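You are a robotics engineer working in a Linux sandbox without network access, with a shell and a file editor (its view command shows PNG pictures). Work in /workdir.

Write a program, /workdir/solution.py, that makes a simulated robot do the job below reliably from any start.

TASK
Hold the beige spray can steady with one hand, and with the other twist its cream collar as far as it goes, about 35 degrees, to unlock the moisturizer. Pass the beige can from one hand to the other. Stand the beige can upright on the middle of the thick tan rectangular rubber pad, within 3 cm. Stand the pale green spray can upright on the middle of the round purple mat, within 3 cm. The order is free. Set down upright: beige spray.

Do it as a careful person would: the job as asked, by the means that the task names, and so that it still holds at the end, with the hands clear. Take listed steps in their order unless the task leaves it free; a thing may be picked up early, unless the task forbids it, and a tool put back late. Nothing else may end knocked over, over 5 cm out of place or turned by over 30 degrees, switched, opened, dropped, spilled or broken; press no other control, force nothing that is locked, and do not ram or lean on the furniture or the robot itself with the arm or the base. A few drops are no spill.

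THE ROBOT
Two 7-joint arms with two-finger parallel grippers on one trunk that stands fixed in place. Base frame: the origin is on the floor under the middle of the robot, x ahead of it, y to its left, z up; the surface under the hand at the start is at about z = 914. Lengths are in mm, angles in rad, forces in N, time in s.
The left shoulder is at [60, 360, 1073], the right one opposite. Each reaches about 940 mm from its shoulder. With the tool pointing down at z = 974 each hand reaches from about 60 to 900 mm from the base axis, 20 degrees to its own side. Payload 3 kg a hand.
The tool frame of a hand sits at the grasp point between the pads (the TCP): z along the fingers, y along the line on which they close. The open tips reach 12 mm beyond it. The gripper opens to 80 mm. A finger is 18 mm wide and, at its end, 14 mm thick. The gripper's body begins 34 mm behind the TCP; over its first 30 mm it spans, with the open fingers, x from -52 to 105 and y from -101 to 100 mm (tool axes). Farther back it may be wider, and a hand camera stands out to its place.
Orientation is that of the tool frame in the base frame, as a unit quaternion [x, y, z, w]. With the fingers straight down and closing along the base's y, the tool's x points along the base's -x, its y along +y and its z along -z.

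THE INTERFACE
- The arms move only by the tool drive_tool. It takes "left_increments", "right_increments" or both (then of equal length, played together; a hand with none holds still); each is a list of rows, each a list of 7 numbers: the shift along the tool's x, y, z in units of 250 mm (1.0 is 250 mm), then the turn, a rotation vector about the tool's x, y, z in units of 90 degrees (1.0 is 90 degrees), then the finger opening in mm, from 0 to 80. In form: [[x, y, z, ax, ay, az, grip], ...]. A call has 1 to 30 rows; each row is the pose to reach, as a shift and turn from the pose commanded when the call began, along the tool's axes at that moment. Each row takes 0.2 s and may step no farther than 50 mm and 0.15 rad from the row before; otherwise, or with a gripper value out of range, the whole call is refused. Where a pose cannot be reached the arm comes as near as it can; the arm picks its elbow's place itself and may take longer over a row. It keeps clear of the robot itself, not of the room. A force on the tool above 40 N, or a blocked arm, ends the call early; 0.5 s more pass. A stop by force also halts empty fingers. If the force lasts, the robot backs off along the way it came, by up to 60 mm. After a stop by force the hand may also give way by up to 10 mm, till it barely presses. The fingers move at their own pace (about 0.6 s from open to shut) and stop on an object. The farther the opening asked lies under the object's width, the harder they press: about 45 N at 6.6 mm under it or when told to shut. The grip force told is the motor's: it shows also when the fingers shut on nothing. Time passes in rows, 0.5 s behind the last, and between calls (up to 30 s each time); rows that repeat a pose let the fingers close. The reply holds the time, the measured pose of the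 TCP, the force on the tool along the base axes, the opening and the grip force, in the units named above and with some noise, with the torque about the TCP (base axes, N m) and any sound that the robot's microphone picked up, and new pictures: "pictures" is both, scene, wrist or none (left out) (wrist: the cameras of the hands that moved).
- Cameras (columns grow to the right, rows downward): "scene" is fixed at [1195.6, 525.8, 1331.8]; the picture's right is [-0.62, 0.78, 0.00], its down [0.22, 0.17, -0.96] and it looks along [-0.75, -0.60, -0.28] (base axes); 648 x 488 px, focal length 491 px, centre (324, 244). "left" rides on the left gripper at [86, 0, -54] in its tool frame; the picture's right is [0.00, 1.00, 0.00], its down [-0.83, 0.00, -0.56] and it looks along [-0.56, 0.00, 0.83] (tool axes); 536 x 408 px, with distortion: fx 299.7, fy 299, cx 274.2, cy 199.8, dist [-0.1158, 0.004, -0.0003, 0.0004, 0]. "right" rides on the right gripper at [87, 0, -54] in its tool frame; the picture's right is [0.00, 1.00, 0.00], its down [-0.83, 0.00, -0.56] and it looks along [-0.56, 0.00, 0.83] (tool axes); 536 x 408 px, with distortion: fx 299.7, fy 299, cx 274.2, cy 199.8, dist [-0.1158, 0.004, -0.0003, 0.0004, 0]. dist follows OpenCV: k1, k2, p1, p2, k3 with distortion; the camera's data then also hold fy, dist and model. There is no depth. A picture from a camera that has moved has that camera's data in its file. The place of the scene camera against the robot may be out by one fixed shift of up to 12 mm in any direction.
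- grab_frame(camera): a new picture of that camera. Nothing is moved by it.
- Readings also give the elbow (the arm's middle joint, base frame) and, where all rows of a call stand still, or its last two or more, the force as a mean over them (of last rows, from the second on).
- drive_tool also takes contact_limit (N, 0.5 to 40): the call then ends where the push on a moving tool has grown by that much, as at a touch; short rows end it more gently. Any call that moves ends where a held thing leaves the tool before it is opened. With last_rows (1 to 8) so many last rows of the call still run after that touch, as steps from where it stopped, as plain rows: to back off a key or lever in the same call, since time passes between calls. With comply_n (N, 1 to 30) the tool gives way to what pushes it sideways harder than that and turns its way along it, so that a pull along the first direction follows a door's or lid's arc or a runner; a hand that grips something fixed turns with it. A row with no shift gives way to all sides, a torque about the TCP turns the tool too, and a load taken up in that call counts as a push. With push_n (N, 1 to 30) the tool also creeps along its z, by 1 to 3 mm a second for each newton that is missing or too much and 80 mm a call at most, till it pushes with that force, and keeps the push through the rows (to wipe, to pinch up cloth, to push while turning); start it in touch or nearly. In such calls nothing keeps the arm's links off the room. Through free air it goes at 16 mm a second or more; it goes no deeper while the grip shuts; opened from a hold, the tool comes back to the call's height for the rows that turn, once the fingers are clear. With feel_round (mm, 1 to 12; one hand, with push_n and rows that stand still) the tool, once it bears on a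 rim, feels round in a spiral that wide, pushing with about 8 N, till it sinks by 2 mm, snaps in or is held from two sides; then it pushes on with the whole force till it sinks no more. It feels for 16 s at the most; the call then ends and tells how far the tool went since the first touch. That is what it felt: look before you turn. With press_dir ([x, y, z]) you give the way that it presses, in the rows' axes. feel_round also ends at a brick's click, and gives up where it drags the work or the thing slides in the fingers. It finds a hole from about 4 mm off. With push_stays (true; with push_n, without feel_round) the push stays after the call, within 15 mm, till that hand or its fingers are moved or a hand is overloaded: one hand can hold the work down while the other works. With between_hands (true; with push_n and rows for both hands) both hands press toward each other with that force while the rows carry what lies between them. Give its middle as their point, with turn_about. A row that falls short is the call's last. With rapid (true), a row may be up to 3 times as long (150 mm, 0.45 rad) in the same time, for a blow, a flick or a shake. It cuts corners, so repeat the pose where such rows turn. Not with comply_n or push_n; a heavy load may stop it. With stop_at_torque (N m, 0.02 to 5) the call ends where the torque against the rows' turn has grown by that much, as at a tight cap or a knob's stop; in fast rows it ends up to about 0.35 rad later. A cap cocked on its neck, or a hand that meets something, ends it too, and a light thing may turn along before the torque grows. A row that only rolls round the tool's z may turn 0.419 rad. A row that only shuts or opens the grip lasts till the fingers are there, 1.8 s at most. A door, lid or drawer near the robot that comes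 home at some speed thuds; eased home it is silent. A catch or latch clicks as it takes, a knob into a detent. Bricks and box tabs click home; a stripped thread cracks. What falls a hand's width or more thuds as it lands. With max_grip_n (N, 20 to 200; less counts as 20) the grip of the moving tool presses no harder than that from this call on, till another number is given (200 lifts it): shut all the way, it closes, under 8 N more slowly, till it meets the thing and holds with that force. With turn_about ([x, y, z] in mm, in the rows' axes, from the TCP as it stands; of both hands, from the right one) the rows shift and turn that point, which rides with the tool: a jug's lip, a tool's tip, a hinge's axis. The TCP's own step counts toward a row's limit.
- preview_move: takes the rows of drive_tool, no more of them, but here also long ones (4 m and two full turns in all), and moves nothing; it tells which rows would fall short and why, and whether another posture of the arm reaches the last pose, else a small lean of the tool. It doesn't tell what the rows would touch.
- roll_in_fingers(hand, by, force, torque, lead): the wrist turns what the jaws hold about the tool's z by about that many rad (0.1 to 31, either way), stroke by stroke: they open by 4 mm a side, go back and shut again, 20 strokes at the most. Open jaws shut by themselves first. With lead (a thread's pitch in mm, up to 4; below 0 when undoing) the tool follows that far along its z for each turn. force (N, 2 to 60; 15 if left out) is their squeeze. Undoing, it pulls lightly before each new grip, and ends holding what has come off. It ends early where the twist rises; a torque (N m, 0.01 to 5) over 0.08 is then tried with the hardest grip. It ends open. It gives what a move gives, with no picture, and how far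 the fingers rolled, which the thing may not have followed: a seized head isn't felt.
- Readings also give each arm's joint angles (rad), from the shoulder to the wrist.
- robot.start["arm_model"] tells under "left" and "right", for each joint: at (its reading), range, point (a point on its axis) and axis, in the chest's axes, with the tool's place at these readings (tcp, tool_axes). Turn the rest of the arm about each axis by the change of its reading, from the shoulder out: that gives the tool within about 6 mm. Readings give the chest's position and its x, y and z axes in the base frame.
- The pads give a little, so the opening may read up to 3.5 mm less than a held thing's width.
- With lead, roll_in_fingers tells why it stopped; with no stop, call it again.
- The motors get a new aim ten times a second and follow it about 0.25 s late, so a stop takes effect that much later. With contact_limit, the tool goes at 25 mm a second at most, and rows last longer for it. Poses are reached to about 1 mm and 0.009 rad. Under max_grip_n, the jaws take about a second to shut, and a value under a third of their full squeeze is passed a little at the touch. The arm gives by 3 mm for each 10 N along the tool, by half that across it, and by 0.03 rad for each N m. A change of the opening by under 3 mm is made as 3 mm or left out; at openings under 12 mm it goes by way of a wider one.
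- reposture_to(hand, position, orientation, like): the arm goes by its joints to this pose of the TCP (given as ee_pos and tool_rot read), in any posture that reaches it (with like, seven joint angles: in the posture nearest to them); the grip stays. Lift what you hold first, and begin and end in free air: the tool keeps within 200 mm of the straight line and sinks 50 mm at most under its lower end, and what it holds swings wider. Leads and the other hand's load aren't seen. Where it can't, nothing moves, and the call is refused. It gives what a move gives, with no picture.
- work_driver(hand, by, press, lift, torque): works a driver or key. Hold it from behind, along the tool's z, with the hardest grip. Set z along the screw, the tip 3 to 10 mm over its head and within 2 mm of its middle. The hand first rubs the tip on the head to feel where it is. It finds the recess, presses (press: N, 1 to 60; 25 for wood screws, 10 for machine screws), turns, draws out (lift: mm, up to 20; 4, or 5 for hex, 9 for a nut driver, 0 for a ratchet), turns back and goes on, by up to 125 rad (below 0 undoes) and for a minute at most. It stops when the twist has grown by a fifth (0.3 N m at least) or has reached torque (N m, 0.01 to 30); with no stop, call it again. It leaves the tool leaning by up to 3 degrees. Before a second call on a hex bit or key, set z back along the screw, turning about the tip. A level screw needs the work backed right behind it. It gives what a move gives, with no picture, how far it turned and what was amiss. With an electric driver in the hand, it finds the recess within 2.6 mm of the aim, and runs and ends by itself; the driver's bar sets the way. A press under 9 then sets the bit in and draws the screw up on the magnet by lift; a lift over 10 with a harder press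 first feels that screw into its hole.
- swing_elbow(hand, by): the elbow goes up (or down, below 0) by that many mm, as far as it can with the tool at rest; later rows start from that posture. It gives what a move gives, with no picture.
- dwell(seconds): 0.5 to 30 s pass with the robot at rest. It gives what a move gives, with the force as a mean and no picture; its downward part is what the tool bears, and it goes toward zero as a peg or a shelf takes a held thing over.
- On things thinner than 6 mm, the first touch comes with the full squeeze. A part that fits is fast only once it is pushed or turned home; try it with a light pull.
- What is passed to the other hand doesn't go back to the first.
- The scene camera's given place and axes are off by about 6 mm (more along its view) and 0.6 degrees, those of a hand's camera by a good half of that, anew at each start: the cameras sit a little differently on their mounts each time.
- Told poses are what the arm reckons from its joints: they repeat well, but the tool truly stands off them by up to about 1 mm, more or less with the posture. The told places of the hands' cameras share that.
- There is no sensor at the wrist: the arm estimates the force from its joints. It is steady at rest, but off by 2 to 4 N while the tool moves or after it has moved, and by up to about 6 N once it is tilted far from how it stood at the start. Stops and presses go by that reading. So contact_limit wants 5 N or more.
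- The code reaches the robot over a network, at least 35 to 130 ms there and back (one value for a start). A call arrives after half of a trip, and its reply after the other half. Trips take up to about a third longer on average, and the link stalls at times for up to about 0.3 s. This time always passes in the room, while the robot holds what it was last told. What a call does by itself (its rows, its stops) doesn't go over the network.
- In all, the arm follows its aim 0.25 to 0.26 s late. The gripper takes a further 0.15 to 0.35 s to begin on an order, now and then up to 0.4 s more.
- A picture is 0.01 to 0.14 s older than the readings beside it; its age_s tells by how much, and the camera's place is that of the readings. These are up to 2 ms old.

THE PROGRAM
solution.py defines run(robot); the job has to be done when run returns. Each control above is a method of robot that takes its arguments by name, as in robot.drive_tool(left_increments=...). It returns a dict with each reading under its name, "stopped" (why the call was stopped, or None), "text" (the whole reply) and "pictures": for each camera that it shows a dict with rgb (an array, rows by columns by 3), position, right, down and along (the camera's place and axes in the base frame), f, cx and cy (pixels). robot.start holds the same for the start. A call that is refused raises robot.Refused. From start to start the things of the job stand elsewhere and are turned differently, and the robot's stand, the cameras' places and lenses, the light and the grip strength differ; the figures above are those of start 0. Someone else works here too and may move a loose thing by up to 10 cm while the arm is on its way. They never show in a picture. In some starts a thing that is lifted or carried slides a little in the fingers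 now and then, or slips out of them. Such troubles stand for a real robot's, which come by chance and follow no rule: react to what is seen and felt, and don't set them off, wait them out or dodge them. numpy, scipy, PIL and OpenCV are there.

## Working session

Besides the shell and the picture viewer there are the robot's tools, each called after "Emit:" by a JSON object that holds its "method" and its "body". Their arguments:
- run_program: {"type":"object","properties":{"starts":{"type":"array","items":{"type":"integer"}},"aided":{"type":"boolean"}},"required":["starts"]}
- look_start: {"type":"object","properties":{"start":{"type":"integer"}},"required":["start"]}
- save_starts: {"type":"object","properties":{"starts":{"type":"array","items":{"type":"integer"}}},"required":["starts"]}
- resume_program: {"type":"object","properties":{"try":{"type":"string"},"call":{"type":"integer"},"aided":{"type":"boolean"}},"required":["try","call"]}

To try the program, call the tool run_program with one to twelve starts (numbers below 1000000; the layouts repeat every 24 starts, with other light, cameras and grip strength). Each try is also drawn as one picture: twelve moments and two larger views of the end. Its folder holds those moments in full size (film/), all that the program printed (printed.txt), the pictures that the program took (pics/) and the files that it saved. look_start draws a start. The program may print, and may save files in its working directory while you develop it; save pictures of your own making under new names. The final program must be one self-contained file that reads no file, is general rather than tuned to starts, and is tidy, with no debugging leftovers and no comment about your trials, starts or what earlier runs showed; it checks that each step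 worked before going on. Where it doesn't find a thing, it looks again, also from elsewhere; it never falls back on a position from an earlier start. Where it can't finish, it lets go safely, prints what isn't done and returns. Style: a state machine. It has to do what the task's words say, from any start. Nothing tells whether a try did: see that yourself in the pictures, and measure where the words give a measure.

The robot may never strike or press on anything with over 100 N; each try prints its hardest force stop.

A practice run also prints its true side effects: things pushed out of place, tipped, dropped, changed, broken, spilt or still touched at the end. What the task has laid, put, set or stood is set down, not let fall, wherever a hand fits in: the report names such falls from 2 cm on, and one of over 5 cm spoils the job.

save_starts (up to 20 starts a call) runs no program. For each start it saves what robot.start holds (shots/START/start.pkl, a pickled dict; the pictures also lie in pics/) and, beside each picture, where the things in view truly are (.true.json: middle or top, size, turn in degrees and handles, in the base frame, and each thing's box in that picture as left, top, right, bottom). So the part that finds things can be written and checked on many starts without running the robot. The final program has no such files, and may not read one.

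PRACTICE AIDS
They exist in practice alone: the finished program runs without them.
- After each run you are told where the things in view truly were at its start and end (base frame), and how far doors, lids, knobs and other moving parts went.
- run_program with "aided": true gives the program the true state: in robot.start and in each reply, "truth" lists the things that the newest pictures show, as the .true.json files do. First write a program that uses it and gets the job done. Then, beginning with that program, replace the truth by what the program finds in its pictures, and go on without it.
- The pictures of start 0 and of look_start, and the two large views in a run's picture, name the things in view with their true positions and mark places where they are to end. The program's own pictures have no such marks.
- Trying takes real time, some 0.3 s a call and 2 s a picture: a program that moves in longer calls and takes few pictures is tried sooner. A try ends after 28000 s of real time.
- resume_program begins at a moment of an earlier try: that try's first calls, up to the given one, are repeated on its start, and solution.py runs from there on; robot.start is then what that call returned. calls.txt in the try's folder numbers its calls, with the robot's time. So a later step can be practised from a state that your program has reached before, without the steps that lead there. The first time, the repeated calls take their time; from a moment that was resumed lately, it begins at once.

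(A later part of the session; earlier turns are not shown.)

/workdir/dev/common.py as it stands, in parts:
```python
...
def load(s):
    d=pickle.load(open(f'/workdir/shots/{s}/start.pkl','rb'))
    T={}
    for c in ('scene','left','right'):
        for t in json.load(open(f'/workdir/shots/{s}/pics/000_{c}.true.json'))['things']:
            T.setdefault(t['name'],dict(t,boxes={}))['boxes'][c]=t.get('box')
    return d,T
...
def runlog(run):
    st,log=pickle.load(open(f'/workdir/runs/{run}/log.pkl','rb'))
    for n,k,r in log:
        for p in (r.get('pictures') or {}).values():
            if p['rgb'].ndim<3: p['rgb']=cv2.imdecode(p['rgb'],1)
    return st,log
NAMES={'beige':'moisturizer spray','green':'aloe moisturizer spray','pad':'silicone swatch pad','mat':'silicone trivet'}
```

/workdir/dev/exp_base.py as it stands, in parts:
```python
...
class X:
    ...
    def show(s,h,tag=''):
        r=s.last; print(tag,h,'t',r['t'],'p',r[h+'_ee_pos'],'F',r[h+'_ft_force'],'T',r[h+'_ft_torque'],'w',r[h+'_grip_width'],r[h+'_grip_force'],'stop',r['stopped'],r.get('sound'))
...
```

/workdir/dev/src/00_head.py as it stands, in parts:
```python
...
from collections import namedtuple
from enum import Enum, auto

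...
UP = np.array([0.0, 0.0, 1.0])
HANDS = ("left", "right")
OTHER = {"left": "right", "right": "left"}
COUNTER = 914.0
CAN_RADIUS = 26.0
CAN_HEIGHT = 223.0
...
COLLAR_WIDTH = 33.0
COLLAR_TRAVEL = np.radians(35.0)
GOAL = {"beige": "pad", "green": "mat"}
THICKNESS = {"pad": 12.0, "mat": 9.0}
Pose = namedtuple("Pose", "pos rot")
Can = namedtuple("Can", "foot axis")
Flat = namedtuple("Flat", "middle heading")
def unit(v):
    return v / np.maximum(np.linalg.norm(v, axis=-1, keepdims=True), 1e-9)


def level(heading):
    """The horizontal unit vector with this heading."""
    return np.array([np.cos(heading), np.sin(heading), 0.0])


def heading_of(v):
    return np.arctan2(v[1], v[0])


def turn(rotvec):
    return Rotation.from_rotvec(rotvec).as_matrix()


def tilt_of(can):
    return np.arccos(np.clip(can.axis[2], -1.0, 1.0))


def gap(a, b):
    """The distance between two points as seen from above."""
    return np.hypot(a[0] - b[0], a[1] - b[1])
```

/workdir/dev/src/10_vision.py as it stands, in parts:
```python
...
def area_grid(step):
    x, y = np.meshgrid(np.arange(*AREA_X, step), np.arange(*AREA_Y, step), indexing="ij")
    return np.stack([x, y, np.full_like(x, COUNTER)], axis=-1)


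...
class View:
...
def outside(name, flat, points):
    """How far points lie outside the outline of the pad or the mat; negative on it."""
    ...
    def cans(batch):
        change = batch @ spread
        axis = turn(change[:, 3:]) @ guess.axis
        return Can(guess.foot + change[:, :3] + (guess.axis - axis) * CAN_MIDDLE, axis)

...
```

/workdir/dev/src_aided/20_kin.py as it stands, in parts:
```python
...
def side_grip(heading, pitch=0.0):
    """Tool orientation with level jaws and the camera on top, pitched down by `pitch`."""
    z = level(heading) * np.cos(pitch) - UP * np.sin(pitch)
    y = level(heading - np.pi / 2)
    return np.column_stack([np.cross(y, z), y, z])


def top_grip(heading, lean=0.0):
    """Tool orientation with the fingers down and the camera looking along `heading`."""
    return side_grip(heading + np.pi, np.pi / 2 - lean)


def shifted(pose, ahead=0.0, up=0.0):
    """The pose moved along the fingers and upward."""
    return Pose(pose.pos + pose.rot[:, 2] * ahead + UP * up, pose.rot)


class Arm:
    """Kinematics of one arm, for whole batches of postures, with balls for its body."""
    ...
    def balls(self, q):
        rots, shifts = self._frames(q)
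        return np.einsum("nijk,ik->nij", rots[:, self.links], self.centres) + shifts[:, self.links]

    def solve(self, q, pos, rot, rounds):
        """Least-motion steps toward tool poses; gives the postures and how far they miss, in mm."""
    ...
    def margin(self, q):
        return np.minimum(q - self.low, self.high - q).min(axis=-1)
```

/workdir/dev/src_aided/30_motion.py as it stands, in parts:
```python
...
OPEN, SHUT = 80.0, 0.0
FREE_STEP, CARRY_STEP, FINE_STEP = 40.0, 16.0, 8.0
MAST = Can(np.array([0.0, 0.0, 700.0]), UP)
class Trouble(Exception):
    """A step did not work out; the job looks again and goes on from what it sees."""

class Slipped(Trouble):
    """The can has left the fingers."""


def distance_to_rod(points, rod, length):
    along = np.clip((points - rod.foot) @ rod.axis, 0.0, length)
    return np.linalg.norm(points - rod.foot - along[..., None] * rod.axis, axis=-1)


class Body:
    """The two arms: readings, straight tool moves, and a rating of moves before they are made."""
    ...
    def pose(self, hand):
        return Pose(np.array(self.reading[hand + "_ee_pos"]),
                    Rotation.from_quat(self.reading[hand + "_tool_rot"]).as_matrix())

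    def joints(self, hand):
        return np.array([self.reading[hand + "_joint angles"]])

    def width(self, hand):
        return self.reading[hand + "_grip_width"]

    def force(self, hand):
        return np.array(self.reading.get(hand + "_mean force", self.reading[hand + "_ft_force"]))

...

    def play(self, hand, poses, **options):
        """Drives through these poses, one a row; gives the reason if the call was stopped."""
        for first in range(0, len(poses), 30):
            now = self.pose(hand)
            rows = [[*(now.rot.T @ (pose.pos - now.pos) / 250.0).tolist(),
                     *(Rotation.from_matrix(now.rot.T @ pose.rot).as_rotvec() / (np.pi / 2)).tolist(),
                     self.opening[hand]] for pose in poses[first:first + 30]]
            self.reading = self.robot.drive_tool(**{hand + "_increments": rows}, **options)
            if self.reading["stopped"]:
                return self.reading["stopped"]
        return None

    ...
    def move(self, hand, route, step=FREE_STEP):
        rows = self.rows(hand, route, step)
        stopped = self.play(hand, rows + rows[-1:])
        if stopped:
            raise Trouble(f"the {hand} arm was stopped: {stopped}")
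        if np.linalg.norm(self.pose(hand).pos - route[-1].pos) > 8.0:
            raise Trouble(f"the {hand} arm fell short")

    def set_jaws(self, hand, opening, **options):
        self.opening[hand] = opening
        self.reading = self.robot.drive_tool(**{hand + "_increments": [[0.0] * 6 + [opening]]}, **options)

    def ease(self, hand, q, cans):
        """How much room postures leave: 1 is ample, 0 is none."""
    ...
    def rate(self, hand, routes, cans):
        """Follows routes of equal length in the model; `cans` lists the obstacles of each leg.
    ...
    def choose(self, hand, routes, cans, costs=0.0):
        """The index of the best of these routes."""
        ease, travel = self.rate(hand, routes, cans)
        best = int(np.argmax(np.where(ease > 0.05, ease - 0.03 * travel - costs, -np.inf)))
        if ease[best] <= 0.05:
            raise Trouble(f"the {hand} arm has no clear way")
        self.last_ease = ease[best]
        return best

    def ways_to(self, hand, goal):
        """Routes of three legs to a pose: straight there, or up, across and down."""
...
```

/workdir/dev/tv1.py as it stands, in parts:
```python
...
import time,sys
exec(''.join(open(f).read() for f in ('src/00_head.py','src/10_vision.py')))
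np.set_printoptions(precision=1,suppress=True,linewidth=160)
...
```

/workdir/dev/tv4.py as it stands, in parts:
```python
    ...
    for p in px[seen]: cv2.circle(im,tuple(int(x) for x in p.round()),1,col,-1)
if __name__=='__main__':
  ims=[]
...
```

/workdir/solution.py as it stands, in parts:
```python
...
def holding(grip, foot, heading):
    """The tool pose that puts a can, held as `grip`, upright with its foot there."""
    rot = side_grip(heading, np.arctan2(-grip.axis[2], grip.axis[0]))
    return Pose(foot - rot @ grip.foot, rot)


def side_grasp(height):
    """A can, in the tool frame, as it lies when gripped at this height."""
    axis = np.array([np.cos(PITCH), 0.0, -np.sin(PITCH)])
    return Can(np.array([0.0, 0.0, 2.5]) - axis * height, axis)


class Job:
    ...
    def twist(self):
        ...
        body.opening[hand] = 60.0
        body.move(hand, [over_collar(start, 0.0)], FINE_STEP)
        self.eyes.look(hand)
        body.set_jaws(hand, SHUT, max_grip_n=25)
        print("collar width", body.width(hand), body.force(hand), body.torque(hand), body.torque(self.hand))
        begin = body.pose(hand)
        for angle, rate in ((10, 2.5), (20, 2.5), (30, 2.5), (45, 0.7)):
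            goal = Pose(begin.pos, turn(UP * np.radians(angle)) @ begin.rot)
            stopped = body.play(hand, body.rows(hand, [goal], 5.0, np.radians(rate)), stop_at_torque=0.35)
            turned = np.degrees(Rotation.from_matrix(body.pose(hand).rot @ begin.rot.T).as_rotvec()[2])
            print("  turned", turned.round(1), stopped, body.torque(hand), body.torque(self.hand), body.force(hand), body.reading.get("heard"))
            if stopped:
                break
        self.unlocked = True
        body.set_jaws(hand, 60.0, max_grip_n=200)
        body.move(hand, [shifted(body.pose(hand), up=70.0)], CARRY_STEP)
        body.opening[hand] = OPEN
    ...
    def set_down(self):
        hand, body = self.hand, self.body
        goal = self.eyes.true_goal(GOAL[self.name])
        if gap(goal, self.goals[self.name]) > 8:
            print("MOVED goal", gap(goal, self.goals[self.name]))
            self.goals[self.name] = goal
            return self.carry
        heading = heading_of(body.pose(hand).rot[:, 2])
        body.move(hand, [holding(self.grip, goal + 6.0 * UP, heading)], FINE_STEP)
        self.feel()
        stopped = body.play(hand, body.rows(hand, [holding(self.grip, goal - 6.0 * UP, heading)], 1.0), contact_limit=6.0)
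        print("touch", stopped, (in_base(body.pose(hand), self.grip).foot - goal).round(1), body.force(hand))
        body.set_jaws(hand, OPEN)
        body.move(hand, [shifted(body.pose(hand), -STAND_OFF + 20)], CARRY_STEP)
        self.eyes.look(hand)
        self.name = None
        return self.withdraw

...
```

```bash
cd /workdir/dev; cat > src/35_scene.py <<'E'
# ---------------------------------------------------------------- what is known

THINGS = ("pad", "mat", "beige", "green")
SURE, LIKELY = 0.4, 0.25
SAME_PLACE = 20.0


class Scene:
    """What the hand cameras have shown of the cans, the pad and the mat."""

    def __init__(self, robot, body):
        self.robot, self.body = robot, body
        self.mounts = {hand: find_mount(robot.start["pictures"][hand], body.pose(hand), body.width(hand))
                       for hand in HANDS}
        self.cans, self.flats = {}, {}
        self.seen_from = {}

    def look(self, hand):
        tool = self.body.pose(hand)
        picture = self.robot.grab_frame(camera=hand)["pictures"][hand]
        return View(picture, tool.pos + tool.rot @ self.mounts[hand])

    def knows(self, name):
        return name in self.seen_from

    def place(self, name):
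        return self.cans[name].foot if name in GOAL else self.flats[name].middle

    def note(self, name, thing, distance=0.0):
        (self.cans if name in GOAL else self.flats)[name] = thing
        self.seen_from[name] = distance

    def doubt(self, name):
        """The thing has to be found afresh; its last place still counts as an obstacle."""
        self.seen_from.pop(name, None)

    def sight(self, names, view):
        """Looks for these things in a view and gives those that it doesn't show.

        A sighting replaces the last one if it is made from closer by or finds the thing elsewhere.
        """
        missing = []
        for name in names:
            if name in GOAL:
                thing, rating = find_can(view, name, self.ground(area_grid(7.0).reshape(-1, 3)))
            else:
                thing, rating = find_flat(view, name)
            stayed = thing is not None and self.knows(name) and gap(thing[0], self.place(name)) < SAME_PLACE
            if rating < (LIKELY if stayed else SURE):
                missing.append(name)
                continue
            distance = np.linalg.norm(thing[0] - view.position) / min(rating, 0.6)
            if not stayed or distance < self.seen_from[name]:
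                self.note(name, thing, distance)
        return missing

    def ground(self, points):
        """The points brought down on the pad, the mat or the counter."""
        heights = np.full(points.shape[:-1], COUNTER)
        for name, flat in self.flats.items():
            heights = np.where(outside(name, flat, points) < 0, flat.middle[2], heights)
        return points + UP * (heights - points[..., 2])[..., None]

    def level_spot(self, place):
        """The nearest spot where a can stands clear of the edges of the pad and the mat."""
        steps = np.arange(-72.0, 72.1, 4.0)
        shifts = np.array(list(itertools.product(steps, steps, [0.0])))
        cost = np.linalg.norm(shifts, axis=1)
        for name, flat in self.flats.items():
            cost[np.abs(outside(name, flat, place + shifts)) < CAN_RADIUS + 6.0] = np.inf
        return self.ground(place + shifts[cost.argmin()])


E
cat > src/40_job.py <<'E'
# ---------------------------------------------------------------- the job

PITCH = np.radians(4.0)
GRIP_HEIGHT = {"beige": 112.0, "green": 100.0}
STAND_OFF, CLEAR = 160.0, 130.0
# Cans travel low and in short legs, so that one that slips is neither dropped far nor dragged far.
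CARRY_LEVEL = COUNTER + 43.0
CARRY_LEG = 25.0
COLLAR_GRIP_HEIGHT = 205.0
PASS_SPACING = 40.0
# Where both arms can work on one can, and how the right hand then points.
SHARED_LOW, SHARED_HIGH = np.array([330.0, -120.0, COUNTER]), np.array([600.0, 200.0, CARRY_LEVEL])
TWIST_HEADING, PASS_HEADING = np.radians(120.0), np.radians(100.0)
LOOKOUT_LEVEL = COUNTER + 460.0
CAMERA_SLANT = np.radians(34.0)
NEAR, FAR = np.array([420.0, -90.0, COUNTER]), np.array([740.0, 210.0, COUNTER])
SEARCH = [("right", NEAR), ("left", FAR), ("left", NEAR), ("right", FAR),
          ("right", NEAR + (100.0, -200.0, 0.0)), ("left", FAR + (-250.0, 0.0, 0.0)),
          ("right", FAR + (0.0, -350.0, 0.0)), ("left", FAR + (120.0, 200.0, 0.0))]
AIM_TOLERANCE = 18.0
MAX_STEPS, MAX_TROUBLES, MAX_SETBACKS, MAX_TWISTS = 500, 12, 5, 3


class State(Enum):
    SURVEY = auto()
    CHOOSE = auto()
    APPROACH = auto()
    CLOSE_IN = auto()
    GRASP = auto()
    CARRY = auto()
    TAKE_COLLAR = auto()
    TWIST = auto()
    TAKE_OVER = auto()
    HAND_OVER = auto()
    AIM = auto()
    SET_DOWN = auto()
    RELEASE = auto()
    RECOVER = auto()
    GIVE_UP = auto()
    END = auto()


def in_tool(pose, can):
    return Can(pose.rot.T @ (can.foot - pose.pos), pose.rot.T @ can.axis)


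def in_base(pose, can):
    return Can(pose.pos + pose.rot @ can.foot, pose.rot @ can.axis)


def holding(grip, foot, heading):
    """The tool pose that puts a can, held as `grip`, upright with its foot there."""
    rot = side_grip(heading) @ turn(np.cross(grip.axis, (1.0, 0.0, 0.0)))
    return Pose(foot - rot @ grip.foot, rot)


def side_grasp(height):
    """A can, in the tool frame, as it lies when gripped at this height."""
    axis = np.array([np.cos(PITCH), 0.0, -np.sin(PITCH)])
    return Can(np.array([0.0, 0.0, 2.5]) - axis * height, axis)


def at_level(place, height):
    return np.array([place[0], place[1], height])


class Job:
    """The state machine: each state is the method of the same name, and gives the next state."""

    def __init__(self, robot):
        self.robot = robot
        self.body = Body(robot)
        self.scene = Scene(robot, self.body)
        self.name, self.hand = "green", "left"
        self.grip = None
        self.surveyed = self.unlocked = self.passed = False
        self.twists, self.twisted = 0, 0.0
        self.setbacks = {name: 0 for name in GOAL}

    def run(self):
        state, troubles = State.SURVEY, 0
        for step in itertools.count():
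            if state is State.END:
                return self.report()
            if step > MAX_STEPS or troubles > MAX_TROUBLES:
                state = State.GIVE_UP
            try:
                state = getattr(self, state.name.lower())()
            except (Trouble, self.robot.Refused) as trouble:
                print(f"Trouble in {state.name}: {trouble}")
                troubles += 1
                self.setbacks[self.name] += 1
                state = State.RECOVER

    def report(self):
        undone = [f"the {name} can is not known to stand on the middle of the {GOAL[name]}"
                  for name in GOAL if not self.is_placed(name)]
        undone += ["the collar is not unlocked"] * (not self.unlocked)
        undone += ["the beige can has not changed hands"] * (not self.passed)
        print("Not done: " + "; ".join(undone) if undone else "Done: " + ", ".join(
            f"{name} can {self.miss(name):.0f} mm from the middle of the {GOAL[name]}" for name in GOAL))

    # ------------------------------------------------------------ what the states share

    @property
    def helper(self):
        return OTHER[self.hand]

    @property
    def can(self):
        return self.scene.cans[self.name]

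    @property
    def goal(self):
        return self.scene.place(GOAL[self.name])

    @property
    def must_twist(self):
        return self.name == "beige" and not self.unlocked and self.twists < MAX_TWISTS

    def all_cans(self):
        return list(self.scene.cans.values())

    def other_cans(self):
        return [can for name, can in self.scene.cans.items() if name != self.name]

    def is_found(self, name):
        return self.scene.knows(name) and self.scene.knows(GOAL[name])

    def miss(self, name):
        return gap(self.scene.place(name), self.scene.place(GOAL[name]))

    def is_placed(self, name):
        return self.is_found(name) and self.miss(name) < AIM_TOLERANCE

    def is_high(self, hand):
        return self.body.pose(hand).pos[2] > LOOKOUT_LEVEL - 100.0

    def heading(self, hand):
        return heading_of(self.body.pose(hand).rot[:, 2])

    def radial(self, hand, place):
        return heading_of(place - self.body.arms[hand].shoulder)

    def grip_height(self):
        return -self.grip.foot @ self.grip.axis

    def needs_new_grip(self):
        """Whether the can has slid too far: for a safe hold, or to leave the other hand room at the collar."""
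        return self.grip_height() > (GRIP_HEIGHT["beige"] + 9.0 if self.must_twist else 135.0)

    def has_sunk(self):
        return self.can.foot[2] < CARRY_LEVEL - 6.0

    def destination(self):
        """Where the held can's foot is carried, and the headings that the hand may have there."""
        foot = at_level(self.goal, CARRY_LEVEL)
        if self.hand == "right":
            return np.clip(foot, SHARED_LOW, SHARED_HIGH), [TWIST_HEADING if self.must_twist else PASS_HEADING]
        return foot, self.radial("left", foot) + np.radians(np.arange(-105, 46, 15))

    def go(self, hand, options, obstacles, costs=0.0):
        """Takes the best way to one of the options: a pose, followed by poses that must be in reach from it."""
        ways = [self.body.ways_to(hand, option[0]) for option in options]
        routes = [way + option[1:] for option, some in zip(options, ways) for way in some]
        legs = [obstacles] * 3 + [self.other_cans()] * (len(options[0]) - 1)
        costs = np.repeat(np.broadcast_to(costs, len(options)), len(ways[0]))
        self.body.move(hand, routes[self.body.choose(hand, routes, legs, costs)][:3])

    def watch(self, hand, place, swing=0.0):
        """Takes a hand high over the counter, with its camera on the place; `swing` asks for another side."""
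        pose = self.body.pose(hand)
        sight_line = pose.rot @ (-np.sin(CAMERA_SLANT), 0.0, np.cos(CAMERA_SLANT))
        if not swing and self.is_high(hand) and unit(place - pose.pos) @ sight_line > 0.97:
            return
        options, costs = [], []
        for aside, distance in itertools.product(np.radians([-25.0, 0.0, 25.0]), (480.0, 360.0, 240.0, 120.0)):
            heading = self.radial(hand, place) + swing + aside
            lean = CAMERA_SLANT - np.arctan2(distance + 86.0, LOOKOUT_LEVEL + 54.0 - COUNTER)
            post = at_level(place - level(heading) * distance, LOOKOUT_LEVEL)
            options.append([Pose(post, top_grip(heading, lean))])
            crossing = post[1] if hand == "right" else -post[1]
            costs.append(abs(distance - 360.0) / 1500.0 + max(0.0, crossing + 120.0) / 500.0)
        self.go(hand, options, self.all_cans(), costs)

    def feel(self):
        """Checks that the can is still held, and sees how it now sits in the fingers."""
        if not COLLAR_WIDTH - 4.0 < self.body.width(self.hand) < 2 * CAN_RADIUS + 7.0:
            self.grip = None
            self.scene.doubt(self.name)
            raise Trouble(f"the {self.name} can has left the fingers")
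        pose = self.body.pose(self.hand)
        views = [self.scene.look(self.hand)]
        if self.grip_height() < 90.0:
            views.append(self.scene.look(self.helper))
        grip = in_tool(pose, fit_held(views, in_base(pose, self.grip), pose))
        if np.linalg.norm(grip.foot - self.grip.foot) > 2.5 or grip.axis @ self.grip.axis < np.cos(0.025):
            self.grip = grip
        self.scene.note(self.name, in_base(pose, self.grip))

    def holds_body(self, hand):
        return abs(self.body.width(hand) - 2 * CAN_RADIUS) < 5.0

    def back_off(self, hand):
        """Opens a hand and draws it straight back till it is clear of the can."""
        body = self.body
        if body.opening[hand] != OPEN:
            body.set_jaws(hand, OPEN, max_grip_n=200)
            if body.width(hand) < OPEN - 8.0:
                body.set_jaws(hand, OPEN)
        if self.name in self.scene.cans:
            room = distance_to_rod(body.pose(hand).pos, self.can, CAN_HEIGHT)
            if room < CLEAR - 10.0:
                body.move(hand, [shifted(body.pose(hand), room - CLEAR)], CARRY_STEP)

    def lower(self, ground, limit):
        """Lowers the held can till it touches; tells whether it did. `ground` is the height expected."""
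        body, hand = self.body, self.hand
        pose = body.pose(hand)
        height = in_base(pose, self.grip).foot[2]
        fine = min(height, ground + 7.0)
        levels = np.r_[np.arange(height - 2.5, fine, -2.5), np.arange(fine - 1.0, COUNTER - 10.0, -1.0)]
        return body.play(hand, [shifted(pose, up=z - height) for z in levels], contact_limit=limit) is not None

    # ------------------------------------------------------------ the states

    def survey(self):
        """Finds all four things, from one viewpoint after another."""
        scene, missing = self.scene, THINGS
        for hand, place in SEARCH[:2]:
            if not self.is_high(hand):
                self.watch(hand, place)
        for hand in HANDS:
            unseen = scene.sight(THINGS, scene.look(hand))
            missing = [name for name in missing if name in unseen]
        for hand, place in SEARCH:
            if missing:
                with suppress(NoWay):
                    self.watch(hand, place)
                    missing = scene.sight(missing, scene.look(hand))
        for name in missing:
            scene.doubt(name)
        self.surveyed = True
        return State.CHOOSE

    def choose(self):
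        """Picks the next can and the hand for it; ends once a survey shows nothing left to do."""
        waiting = [name for name in ("green", "beige")
                   if self.is_found(name) and self.setbacks[name] < MAX_SETBACKS
                   and not (self.is_placed(name) and (self.passed or name == "green"))]
        if not waiting:
            return State.END if self.surveyed else State.SURVEY
        self.name = min(waiting, key=lambda name: self.setbacks[name] // 2)
        self.hand = "right" if self.name == "beige" and not self.passed else "left"
        self.surveyed = False
        return State.APPROACH

    def approach(self):
        """Sets the free hand to watch the goal, and brings the other one level before the can."""
        hand, scene = self.hand, self.scene
        self.watch(self.helper, self.goal)
        scene.sight(THINGS, scene.look(self.helper))
        grip = side_grasp(GRIP_HEIGHT[self.name])
        foot, ends = self.destination()
        starts = self.radial(hand, self.can.foot) + np.radians(np.arange(-105, 106, 15))
        options = []
        for start, end in itertools.product(starts, ends[::2]):
            if abs(end - start) < 1.7:
                grasp, over = holding(grip, self.can.foot, start), holding(grip, foot, end)
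                options.append([shifted(grasp, -STAND_OFF), grasp, shifted(grasp, up=30.0), over])
        self.go(hand, options, self.all_cans())
        return State.CLOSE_IN

    def close_in(self):
        """Looks at the can and goes one step closer, till it stands between the fingers."""
        hand, scene = self.hand, self.scene
        view, pose = scene.look(hand), self.body.pose(hand)
        can = track_can(view, scene.ground(self.can.foot))
        if can is None:
            scene.doubt(self.name)
            raise Trouble(f"the {self.name} can is not where it was seen")
        scene.note(self.name, Can(scene.ground(can.foot), UP))
        grasp = holding(side_grasp(GRIP_HEIGHT[self.name]), self.can.foot, self.heading(hand))
        _, aside, ahead = pose.rot.T @ (grasp.pos - pose.pos)
        if np.hypot(aside, ahead) < 3.0:
            return State.GRASP
        if ahead > 65.0:
            scene.sight([GOAL[self.name]], view)
            back = max(ahead - 60.0, 45.0)
        else:
            back = 0.0 if abs(aside) < 9.0 else max(ahead, 45.0)
        self.body.move(hand, [shifted(grasp, -back)], CARRY_STEP)
        return State.CLOSE_IN

    def grasp(self):
        self.body.set_jaws(self.hand, SHUT)
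        if not self.holds_body(self.hand):
            self.scene.doubt(self.name)
            raise Trouble(f"the fingers did not shut on the {self.name} can")
        self.grip = in_tool(self.body.pose(self.hand), self.can)
        return State.CARRY

    def carry(self):
        """Checks the hold, then lifts the can or takes it one leg farther."""
        body, hand = self.body, self.hand
        self.feel()
        pose, (foot, ends) = body.pose(hand), self.destination()
        if self.needs_new_grip() or hand == "left" and gap(self.can.foot, foot) < 5.0:
            return State.AIM
        if self.has_sunk():
            body.move(hand, [shifted(pose, up=CARRY_LEVEL - self.can.foot[2])], FINE_STEP)
            return State.CARRY
        if hand == "left":
            overs = [holding(self.grip, foot, end) for end in (*ends, self.heading(hand))]
            routes = [[over, shifted(over, up=-30.0), shifted(over, -CLEAR, -30.0)] for over in overs]
        else:
            routes = [[holding(self.grip, foot, end)] for end in ends]
        over = routes[body.choose(hand, routes, [self.other_cans()] * len(routes[0]))][0]
        leg = body.rows(hand, [over], CARRY_LEG, 0.2)
        if any(gap(leg[0].pos, other.foot) < 2 * CAN_RADIUS + 20.0 for other in self.other_cans()):
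            raise Trouble("the other can is in the way")
        if hand == "right" and np.linalg.norm(over.pos - pose.pos) < 5.0 and np.abs(over.rot - pose.rot).max() < 0.04:
            return State.TAKE_COLLAR if self.must_twist else State.TAKE_OVER
        body.move(hand, leg[:1], CARRY_STEP)
        return State.CARRY

    def take_collar(self):
        """The free hand comes down over the held can and grips its collar lightly."""
        body, hand = self.body, self.helper

        def over_collar(heading, up=0.0):
            return Pose(self.can.foot + self.can.axis * (COLLAR_GRIP_HEIGHT + up), top_grip(heading))

        starts = self.heading(self.hand) + np.radians([150.0, 162.0, 175.0])
        options = [[over_collar(start, 60.0), over_collar(start), over_collar(start + COLLAR_TRAVEL)] for start in starts]
        self.go(hand, options, self.other_cans() + [Can(self.can.foot - 30.0 * UP, UP)])
        self.feel()
        if self.needs_new_grip():
            return State.CARRY
        body.opening[hand] = 60.0
        body.move(hand, [over_collar(heading_of(-body.pose(hand).rot[:, 0]))], FINE_STEP)
        body.set_jaws(hand, SHUT, max_grip_n=25)
        self.feel()
        height = (body.pose(hand).pos - self.can.foot) @ self.can.axis
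        if abs(body.width(hand) - COLLAR_WIDTH) > 3.0 or abs(height - COLLAR_GRIP_HEIGHT) > 5.0:
            self.back_off(hand)
            return State.CARRY
        return State.TWIST

    def twist(self):
        """Turns the collar till it meets its stop; the click or the angle tells that it is the stop."""
        body, hand = self.body, self.helper
        begin = body.pose(hand)
        turned, clicked, stalls = 0.0, False, 0
        self.twists += 1
        while stalls < 3 and turned < COLLAR_TRAVEL + np.radians(9.0):
            to_go = COLLAR_TRAVEL - np.radians(5.0) - self.twisted - turned
            angle, pace = (min(to_go, 0.18), 0.044) if to_go > 0.03 else (0.27, 0.012)
            goal = Pose(begin.pos, turn(UP * (turned + angle)) @ begin.rot)
            stopped = body.play(hand, body.rows(hand, [goal], 5.0, pace), stop_at_torque=0.35)
            before, turned = turned, Rotation.from_matrix(body.pose(hand).rot @ begin.rot.T).as_rotvec()[2]
            clicked |= "click" in str(body.reading.get("heard"))
            if stopped and (clicked or self.twisted + turned > COLLAR_TRAVEL - np.radians(1.0)):
                self.unlocked = True
                break
            stalls += bool(stopped) or turned < before + angle / 2
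        self.unlocked |= clicked
        self.twisted += turned
        self.back_off(hand)
        return State.CARRY

    def take_over(self):
        """The free hand comes from the opposite side and grips the can under the holding fingers."""
        body, taker = self.body, self.helper

        def under_fingers(heading):
            return holding(side_grasp(min(self.grip_height() - PASS_SPACING, 90.0)), self.can.foot, heading)

        grasps = [under_fingers(self.heading(self.hand) + angle) for angle in np.radians([-180.0, -190.0, -200.0])]
        self.go(taker, [[shifted(grasp, -CLEAR), grasp, shifted(grasp, up=-30.0)] for grasp in grasps], self.all_cans())
        self.feel()
        if self.needs_new_grip() or self.has_sunk():
            return State.CARRY
        body.move(taker, [under_fingers(self.heading(taker))], CARRY_STEP)
        body.set_jaws(taker, SHUT)
        self.feel()
        if not self.holds_body(taker) or self.can.foot[2] < self.scene.ground(self.can.foot)[2] + 12.0:
            self.back_off(taker)
            return State.CARRY
        return State.HAND_OVER

    def hand_over(self):
        giver = self.hand
        self.hand, self.passed = self.helper, True
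        self.grip = in_tool(self.body.pose(self.hand), self.can)
        self.back_off(giver)
        self.feel()
        self.watch(giver, self.goal)
        return State.CARRY

    def aim(self):
        """Has the free hand check that the goal still lies where it did."""
        scene = self.scene
        for swing in (0.0, 0.6, -0.6):
            with suppress(NoWay):
                self.watch(self.helper, self.goal, swing)
                if not scene.sight([GOAL[self.name]], scene.look(self.helper)):
                    break
        return State.SET_DOWN if self.needs_new_grip() or self.miss(self.name) < 8.0 else State.CARRY

    def set_down(self):
        """Stands the can upright on the nearest level spot, by touch."""
        body, hand = self.body, self.hand
        self.feel()
        spot = self.scene.level_spot(self.can.foot)
        if gap(spot, self.can.foot) > 3.0 or tilt_of(self.can) > 0.05:
            clear = max(self.can.foot[2], COUNTER + THICKNESS["pad"] + 10.0)
            body.move(hand, [shifted(body.pose(hand), up=clear - self.can.foot[2]),
                             holding(self.grip, at_level(spot, clear), self.heading(hand))], FINE_STEP)
        for limit in (6.0, 9.0, 12.0):
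            if not self.lower(spot[2], limit):
                raise Trouble(f"the {self.name} can met nothing on its way down")
            self.feel()
            if self.can.foot[2] < spot[2] + 5.0:
                return State.RELEASE
        raise Trouble(f"the {self.name} can does not come to rest")

    def release(self):
        """Lets go, draws back, and measures from close by where the can stands."""
        body, hand, scene = self.body, self.hand, self.scene
        self.grip = None
        self.back_off(hand)
        pose = body.pose(hand)
        body.move(hand, [Pose(at_level(pose.pos, self.can.foot[2] + 120.0), side_grip(self.heading(hand), PITCH))])
        view = scene.look(hand)
        can = track_can(view, self.can.foot)
        if can is None:
            scene.doubt(self.name)
            raise Trouble(f"the {self.name} can does not stand where it was put")
        scene.note(self.name, can)
        if self.is_placed(self.name) and scene.sight([GOAL[self.name]], view):
            return State.SURVEY
        return State.CHOOSE

    def recover(self):
        """Frees the hands, by setting down what is held, and has everything looked at again."""
        self.back_off(self.helper)
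        if self.grip is not None:
            return State.SET_DOWN
        self.back_off(self.hand)
        return State.SURVEY

    def give_up(self):
        """Lowers what is held till it rests, then opens both hands and takes them up."""
        harmless = suppress(Trouble, self.robot.Refused)
        with harmless:
            self.back_off(self.helper)
        if self.grip is not None:
            with harmless:
                self.lower(self.scene.ground(self.can.foot)[2], 9.0)
                self.scene.note(self.name, in_base(self.body.pose(self.hand), self.grip))
            self.scene.doubt(self.name)
        for hand, place in SEARCH[:2]:
            with harmless:
                self.back_off(hand)
                self.watch(hand, place)
        return State.END


def run(robot):
    Job(robot).run()
E
python - <<'E'
h=open('src/00_head.py').read()
h=h.replace('from enum import','from contextlib import suppress\nfrom enum import')
open('src/00_head.py','w').write(h)
s=open('src/30_motion.py').read()
s=s.replace('''class Slipped(Trouble):
    """The can has left the fingers."""
''','''class NoWay(Trouble):
    """None of the moves considered is clear and in reach; nothing has moved."""
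''')
s=s.replace('raise Trouble(f"the {hand} arm has no clear way")','raise NoWay(f"the {hand} arm has no clear way")')
s=s.replace('        self.last_ease = ease[best]\n','')
a=s.index('    def force(self'); b=s.index('    def play(self')
s=s[:a]+s[b:]
open('src/30_motion.py','w').write(s)
E
cat > mock.py <<'E'
"""kinematic stand-in for logic and planner tests; vision replaced by truth"""
from common import *
import sys,io,contextlib,time
exec(''.join(open(f).read() for f in sorted(glob.glob('src/*.py'))))
W=None
class View:
    def __init__(s,p,position): s.position=position; s.rot=p
    def sees(s,P):
        l=s.rot.T@(P-s.position); z=l@[-.56,0,.83]; return z>0 and abs(l[1])<.85*z and abs(l@[-.83,0,-.56])<.66*z
find_mount=lambda *a: np.array([86.,0,-54])
def find_flat(v,n): f=W.flat[n]; return (Flat(f.middle+np.r_[W.rng.normal(0,3,2),0],f.heading),.7) if v.sees(f.middle) else (None,0.)
def find_can(v,n,feet): c=W.can[n]; return (Can(c.foot+np.r_[W.rng.normal(0,3,2),0],UP),.6) if v.sees(c.foot+20*UP) and v.sees(c.foot+175*UP) else (None,0.)
def track_can(v,foot):
    for c in W.can.values():
        if gap(c.foot,foot)<30 and v.sees(c.foot+172*UP): return c
def fit_held(views,guess,tool): return min(W.can.values(),key=lambda c:gap(c.foot,guess.foot))
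_choose=Body.choose
def _ch(s,hand,routes,cans,costs=0.):
    i=_choose(s,hand,routes,cans,costs); e=s.rate(hand,[routes[i]],cans)[0][0]; W.ease[W.state]=min(W.ease.get(W.state,9),e); return i
Body.choose=_ch
for st in State:
    if st.name!='END':
        def wrap(f,n):
            def g(s):
                W.state=n; W.states.append(n); W.event(s); return f(s)
            return g
        setattr(Job,st.name.lower(),wrap(getattr(Job,st.name.lower()),st.name))
class Mock:
    class Refused(Exception): pass
    def __init__(s,n,mode=''):
        s.start,T=load(n%24); s.arm={h:Arm(s.start,h) for h in HANDS}; s.rng=np.random.default_rng(n); s.mode=mode
        s.q={h:np.array([s.start[h+'_joint angles']]) for h in HANDS}
        s.p={h:Pose(np.array(s.start[h+'_ee_pos']),Rotation.from_quat(s.start[h+'_tool_rot']).as_matrix()) for h in HANDS}
        s.w={h:80 for h in HANDS}; s.t=0; s.ease={}; s.states=[]; s.collar=0; s.notes=[]
        s.can={k:Can(np.array(T[NAMES[k]]['centre'])-95.3*UP,UP) for k in GOAL}
        s.flat={k:Flat(at_level(T[NAMES[k]]['centre'],COUNTER+THICKNESS[k]),.3) for k in THICKNESS}
        s.held={}; s.minm=9; s.pics=0; s.moved=set()
    def ground(s,p): return max([COUNTER]+[f.middle[2] for k,f in s.flat.items() if outside(k,f,p)<20])
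    def shove(s,k):
        for _ in range(200):
            d=level(s.rng.uniform(0,7))*s.rng.uniform(50,100); p=(s.can[k].foot if k in GOAL else s.flat[k].middle)+d
            R={'pad':110,'mat':60,'beige':45,'green':45}
            if all(gap(p,(s.can[o].foot if o in GOAL else s.flat[o].middle))>R[k]+R[o] for o in R if o!=k) and p[0]>290+R[k]/3 and np.hypot(p[0],p[1])<1030: break
        else: return
        if k in GOAL: s.can[k]=Can(p,UP)
        else: s.flat[k]=Flat(p,s.flat[k].heading)
        s.notes.append(f'move {k} {p[:2].round()}')
    def event(s,job):
        k=job.name if s.state=='CLOSE_IN' else GOAL[job.name] if s.state=='CARRY' else None
        if 'm' in s.mode and k and k not in s.moved and s.rng.random()<.4: s.moved.add(k); s.shove(k)
        if 's' in s.mode and len(s.held)==1 and s.rng.random()<.06:
            h,(n,g)=next(iter(s.held.items())); c=s.can[n]; d=min(s.rng.choice([7,100]),c.foot[2]-s.ground(c.foot))
            s.can[n]=Can(c.foot-UP*d,c.axis); s.held[h]=(n,in_tool(s.p[h],s.can[n])); s.notes.append(f'slip{d:.0f}@{s.state}')
    def reply(s,stopped=None,heard=None):
        r={'stopped':stopped,'heard':heard,'t':round(s.t,1)}
        for h in HANDS: r.update({h+'_ee_pos':s.p[h].pos,h+'_tool_rot':Rotation.from_matrix(s.p[h].rot).as_quat(),h+'_joint angles':s.q[h][0],h+'_grip_width':s.w[h]})
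        return r
    def grab_frame(s,camera): s.pics+=1; return {'pictures':{camera:s.p[camera].rot}}
    def drive_tool(s,left_increments=None,right_increments=None,**k):
        h,rows=('left',left_increments) if left_increments else ('right',right_increments)
        p0=s.p[h]; s.t+=.6; heard=None
        for r in rows:
            s.t+=.2
            p=Pose(p0.pos+p0.rot@np.array(r[:3])*250,p0.rot@turn(np.array(r[3:6])*np.pi/2))
            dr=Rotation.from_matrix(p.rot@s.p[h].rot.T).as_rotvec()
            assert np.linalg.norm(p.pos-s.p[h].pos)<50 and np.linalg.norm(dr)<.15
            s.q[h],miss=s.arm[h].solve(s.q[h],p.pos,p.rot,4); s.minm=min(s.minm,s.arm[h].margin(s.q[h])[0])
            if miss[0]>3: s.notes.append(f'MISS{miss[0]:.0f}@{s.state}')
            s.p[h]=p
            if s.w[h]==33:
                s.collar+=dr[2]
                if s.collar>COLLAR_TRAVEL+.02 and 'stop_at_torque' in k: return s.reply('torque','click')
            if h in s.held:
                n=s.held[h][0]; c=s.can[n]=in_base(p,s.held[h][1])
                if c.foot[2]<s.ground(c.foot)-.5:
                    if 'contact_limit' in k: return s.reply('touch')
                    if c.foot[2]<s.ground(c.foot)-3: s.notes.append(f'RAM@{s.state}')
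            if r[6]>0:
                if s.held.pop(h,None) and not s.held and abs(c.foot[2]-s.ground(c.foot))>5: s.notes.append('DROP')
                s.w[h]=r[6]
            elif h not in s.held:
                s.w[h]=0
                for n,c in s.can.items():
                    if distance_to_rod(p.pos,c,220)<10:
                        if p.pos[2]-c.foot[2]<180: s.held[h]=(n,in_tool(p,c)); s.w[h]=51
                        else: s.w[h]=33
        return s.reply()
if __name__=='__main__':
    mode=sys.argv[1]
    for n in eval(sys.argv[2]):
        W=m=Mock(n,mode); b=io.StringIO(); t=time.time()
        with contextlib.redirect_stdout(b): run(m)
        L=b.getvalue().strip().split('\n'); k=min(m.ease,key=m.ease.get)
        ok=all(gap(m.can[c].foot,m.flat[GOAL[c]].middle)<20 for c in GOAL) and m.collar>.6 and L[-1].startswith('Done')
        print(n,'ok' if ok else 'FAIL','cpu%.0f t%.0f steps%d pics%d m%.2f ease %.2f@%s'%(time.time()-t,m.t,len(m.states),m.pics,m.minm,m.ease[k],k),' '.join(m.notes)[:200],'|'.join(l.replace('Trouble in ','') for l in L if not l.startswith('Done') and 'not where it was seen' not in l)[:300],flush=True)
E
export OMP_NUM_THREADS=1; python mock.py - "range(12)" > /tmp/a.txt 2>&1 & python mock.py - "range(12,24)" > /tmp/b.txt 2>&1; wait; cat /tmp/a.txt /tmp/b.txt
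```

```text
0 ok cpu1 t116 steps52 pics55 m0.27 ease 0.62@CARRY  
1 ok cpu2 t123 steps58 pics61 m0.46 ease 0.81@TAKE_OVER  
2 ok cpu2 t118 steps54 pics58 m0.48 ease 0.81@TAKE_OVER  
3 ok cpu2 t116 steps65 pics64 m0.51 ease 0.81@TAKE_OVER  APPROACH: the right arm has no clear way|APPROACH: the right arm has no clear way
4 ok cpu1 t113 steps51 pics54 m0.68 ease 0.81@TAKE_OVER  
5 ok cpu2 t114 steps53 pics56 m0.60 ease 0.81@TAKE_OVER  
6 ok cpu2 t123 steps58 pics61 m0.37 ease 0.81@TAKE_OVER  
7 ok cpu2 t125 steps58 pics61 m0.58 ease 0.46@TAKE_OVER  
8 FAIL cpu1 t78 steps53 pics47 m0.62 ease 0.81@TAKE_OVER  APPROACH: the right arm has no clear way|APPROACH: the right arm has no clear way|APPROACH: the right arm has no clear way|APPROACH: the right arm has no clear way|APPROACH: the right arm has no clear way|Not done: the green can is not known to stand on the middle of the mat
9 ok cpu2 t117 steps52 pics55 m0.44 ease 0.61@TAKE_OVER  
10 ok cpu2 t122 steps58 pics61 m0.65 ease 0.81@TAKE_OVER  
11 ok cpu2 t133 steps63 pics66 m0.54 ease 0.37@TAKE_OVER  
12 ok cpu2 t125 steps61 pics64 m0.72 ease 0.81@TAKE_OVER  
13 ok cpu2 t121 steps56 pics59 m0.40 ease 0.81@TAKE_OVER  
14 ok cpu2 t115 steps52 pics55 m0.55 ease 0.81@TAKE_OVER  
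15 ok cpu2 t122 steps59 pics62 m0.36 ease 0.80@CARRY  
16 ok cpu2 t121 steps56 pics59 m0.41 ease 0.81@TAKE_OVER  
17 ok cpu2 t113 steps58 pics58 m0.35 ease 0.81@TAKE_OVER  APPROACH: the right arm has no clear way|APPROACH: the right arm has no clear way
18 ok cpu2 t124 steps60 pics63 m0.43 ease 0.81@TAKE_OVER  
19 ok cpu2 t120 steps55 pics58 m0.18 ease 0.39@CARRY  
20 ok cpu3 t180 steps105 pics96 m0.15 ease 0.34@TAKE_OVER  APPROACH: the right arm has no clear way|APPROACH: the right arm has no clear way|TAKE_OVER: the left arm has no clear way|TAKE_OVER: the left arm has no clear way|APPROACH: the left arm has no clear way
21 ok cpu2 t116 steps54 pics57 m0.63 ease 0.39@APPROACH  
22 ok cpu1 t113 steps52 pics55 m0.72 ease 0.81@TAKE_OVER  
23 ok cpu2 t121 steps54 pics57 m0.25 ease 0.58@CARRY  
```

```bash
cd /workdir/dev; cat > dbg.py <<'E'
import mock,sys
from mock import *
old=Body.choose
def why(s,hand,q,cans):
    arm, other = s.arms[hand], s.arms[OTHER[hand]]; balls=arm.balls(q); theirs = other.balls(s.joints(OTHER[hand]))[0]
    room=np.linalg.norm(balls[:,:,None]-theirs,axis=-1)-arm.radii[:,None]-other.radii
    return dict(margin=arm.margin(q)/.45,other=room.min((1,2))/35,mast=(distance_to_rod(balls, MAST, 900.0) - 45.0 - arm.radii).min(axis=1) / 50.0)
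def ch(s,hand,routes,cans,costs=0.):
    try: return old(s,hand,routes,cans,costs)
    except NoWay:
        print('NOWAY',mock.W.state,hand,'L',s.pose('left').pos.round(),'R',s.pose('right').pos.round(),s.joints(hand).round(2),why(s,hand,s.joints(hand),cans))
        e,t=s.rate(hand,routes,cans); print([ (r[2 if len(r)>2 else 0].pos.round().tolist(),round(x,2)) for r,x in zip(routes[::3],e.reshape(-1,3).max(1).tolist())] if len(routes)%3==0 else e)
        raise SystemExit
Body.choose=ch
for n in sys.argv[2:]:
    mock.W=m=Mock(int(n),sys.argv[1])
    try: run(m)
    except SystemExit: print(m.notes)
E
python dbg.py - 3 8 17 20
```

```text
NOWAY APPROACH right L [ 458.  159. 1390.] R [ 497. -268. 1370.] [[ 0.13 -0.23  0.06  1.55  0.01  1.83  0.2 ]] {'margin': array([2.88253333]), 'other': array([6.09829369]), 'mast': array([4.06896709])}
[([381.0, 277.0, 1374.0], -17.43), ([492.0, 322.0, 1374.0], -51.54), ([603.0, 366.0, 1374.0], -83.24), ([715.0, 411.0, 1374.0], -128.02), ([498.0, 106.0, 1374.0], -1.6), ([580.0, 193.0, 1374.0], -36.72), ([662.0, 280.0, 1374.0], -75.63), ([744.0, 368.0, 1374.0], -128.58), ([676.0, -1.0, 1374.0], -17.17), ([714.0, 113.0, 1374.0], -52.01), ([751.0, 227.0, 1374.0], -85.98), ([789.0, 341.0, 1374.0], -126.85)]
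[]
NOWAY APPROACH right L [ 306.  138. 1461.] R [ 464. -140. 1369.] [[ 0.33 -0.19  0.14  1.5   0.03  1.83  0.48]] {'margin': array([2.88253333]), 'other': array([2.68091408]), 'mast': array([3.91373551])}
[([472.0, 300.0, 1374.0], -37.45), ([586.0, 337.0, 1374.0], -63.29), ([700.0, 374.0, 1374.0], -105.64), ([814.0, 411.0, 1374.0], -140.27), ([577.0, 121.0, 1374.0], -9.48), ([665.0, 203.0, 1374.0], -54.36), ([753.0, 284.0, 1374.0], -95.82), ([840.0, 366.0, 1374.0], -143.9), ([748.0, 3.0, 1374.0], -37.23), ([793.0, 114.0, 1374.0], -67.45), ([838.0, 225.0, 1374.0], -103.17), ([883.0, 337.0, 1374.0], -152.27)]
[]
NOWAY APPROACH right L [ 384.  142. 1425.] R [ 544. -283. 1369.] [[ 0.11 -0.09  0.04  1.39  0.    1.84  0.15]] {'margin': array([2.85808889]), 'other': array([6.08312806]), 'mast': array([4.24281526])}
[([380.0, 222.0, 1374.0], -3.36), ([494.0, 260.0, 1374.0], -34.73), ([608.0, 298.0, 1374.0], -65.88), ([722.0, 335.0, 1374.0], -107.66), ([487.0, 43.0, 1374.0], -0.62), ([574.0, 126.0, 1374.0], -20.71), ([661.0, 208.0, 1374.0], -61.34), ([748.0, 291.0, 1374.0], -109.16), ([659.0, -73.0, 1374.0], -2.13), ([703.0, 39.0, 1374.0], -37.14), ([747.0, 150.0, 1374.0], -71.37), ([791.0, 262.0, 1374.0], -104.77)]
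[]
NOWAY APPROACH right L [ 330.   62. 1435.] R [ 524. -346. 1365.] [[ 0.07 -0.18 -0.03  1.51 -0.    1.82  0.04]] {'margin': array([2.90475556]), 'other': array([5.14951922]), 'mast': array([4.28479205])}
[([411.0, 204.0, 1374.0], -3.76), ([527.0, 235.0, 1374.0], -35.21), ([643.0, 267.0, 1374.0], -72.68), ([758.0, 298.0, 1374.0], -111.47), ([508.0, 20.0, 1374.0], -1.61), ([599.0, 97.0, 1374.0], -19.08), ([691.0, 175.0, 1374.0], -65.58), ([783.0, 252.0, 1374.0], -110.74), ([673.0, -106.0, 1374.0], -1.98), ([724.0, 3.0, 1374.0], -33.72), ([774.0, 112.0, 1374.0], -75.06), ([824.0, 221.0, 1374.0], -108.45)]
[]
```

```bash
cd /workdir/dev; python - <<'E'
s=open('src/40_job.py').read()
a=s.index('        options, costs = [], []\n        for aside'); b=s.index('        self.go(hand, options, self.all_cans(), costs)')
s=s[:a]+'''        options, costs = [], []
        shoulder = at_level(self.body.arms[hand].shoulder, LOOKOUT_LEVEL)
        for aside, reach in itertools.product(np.radians([-40.0, -20.0, 0.0, 20.0, 40.0]), (280.0, 390.0, 500.0, 590.0)):
            post = shoulder + level(self.radial(hand, place) + swing + aside) * reach
            heading = heading_of(place - post + 60.0 * level(self.radial(hand, place)))
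            distance = (place - post) @ level(heading)
            lean = CAMERA_SLANT - np.arctan2(distance + 86.0, LOOKOUT_LEVEL + 54.0 - COUNTER)
            options.append([Pose(post, top_grip(heading, lean))])
            crossing = post[1] if hand == "right" else -post[1]
            costs.append(abs(distance - 300.0) / 1000.0 + max(0.0, crossing + 120.0) / 500.0 + abs(aside) / 5.0)
'''+s[b:]
s=s.replace('np.radians(np.arange(-105, 46, 15))','np.radians(np.arange(-105, 16, 15))')
s=s.replace('for end in (*ends, self.heading(hand))]','for end in ends]')
open('src/40_job.py','w').write(s)
s=open('src/35_scene.py').read()
s=s.replace('SURE, LIKELY = 0.4, 0.25\n','# The rating that a sighting needs; less will do where the thing was seen before.\nSURE = {"pad": 0.35, "mat": 0.22, "beige": 0.4, "green": 0.42}\n')
s=s.replace('(LIKELY if stayed else SURE)','SURE[name] * (0.65 if stayed else 1.0)')
open('src/35_scene.py','w').write(s)
E
export OMP_NUM_THREADS=1; python mock.py - "range(12)" > /tmp/a.txt 2>&1 & python mock.py - "range(12,24)" > /tmp/b.txt 2>&1; wait; cat /tmp/a.txt /tmp/b.txt
```

```text
0 ok cpu2 t115 steps52 pics55 m0.28 ease 0.64@CARRY  
1 ok cpu2 t121 steps58 pics61 m0.46 ease 0.81@TAKE_OVER  
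2 ok cpu2 t117 steps54 pics58 m0.48 ease 0.81@TAKE_OVER  
3 ok cpu2 t121 steps57 pics60 m0.69 ease 0.81@TAKE_OVER  
4 ok cpu2 t113 steps51 pics54 m0.77 ease 0.81@TAKE_OVER  
5 ok cpu2 t114 steps53 pics56 m0.60 ease 0.81@TAKE_OVER  
6 ok cpu2 t123 steps58 pics61 m0.37 ease 0.81@TAKE_OVER  
7 ok cpu2 t126 steps58 pics61 m0.58 ease 0.46@TAKE_OVER  
8 ok cpu2 t123 steps60 pics63 m0.54 ease 0.81@TAKE_OVER  
9 ok cpu2 t119 steps51 pics54 m0.44 ease 0.61@TAKE_OVER  
10 ok cpu2 t122 steps58 pics61 m0.65 ease 0.81@TAKE_OVER  
11 ok cpu2 t132 steps63 pics66 m0.54 ease 0.37@TAKE_OVER  
12 ok cpu2 t125 steps61 pics64 m0.88 ease 0.81@TAKE_OVER  
13 ok cpu2 t121 steps56 pics59 m0.40 ease 0.81@TAKE_OVER  
14 ok cpu2 t115 steps52 pics55 m0.55 ease 0.81@TAKE_OVER  
15 ok cpu2 t124 steps59 pics62 m0.36 ease 0.22@TAKE_COLLAR  
16 ok cpu2 t123 steps56 pics59 m0.43 ease 0.81@TAKE_OVER  
17 ok cpu2 t114 steps50 pics53 m0.35 ease 0.81@TAKE_OVER  
18 ok cpu2 t124 steps60 pics63 m0.43 ease 0.81@TAKE_OVER  
19 ok cpu2 t122 steps55 pics58 m0.18 ease 0.40@CARRY  
20 ok cpu2 t129 steps64 pics67 m0.70 ease 0.81@TAKE_OVER  
21 ok cpu2 t116 steps54 pics57 m0.71 ease 0.81@TAKE_OVER  
22 ok cpu2 t113 steps52 pics55 m0.72 ease 0.81@TAKE_OVER  
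23 ok cpu2 t120 steps54 pics57 m0.25 ease 0.58@CARRY  
```

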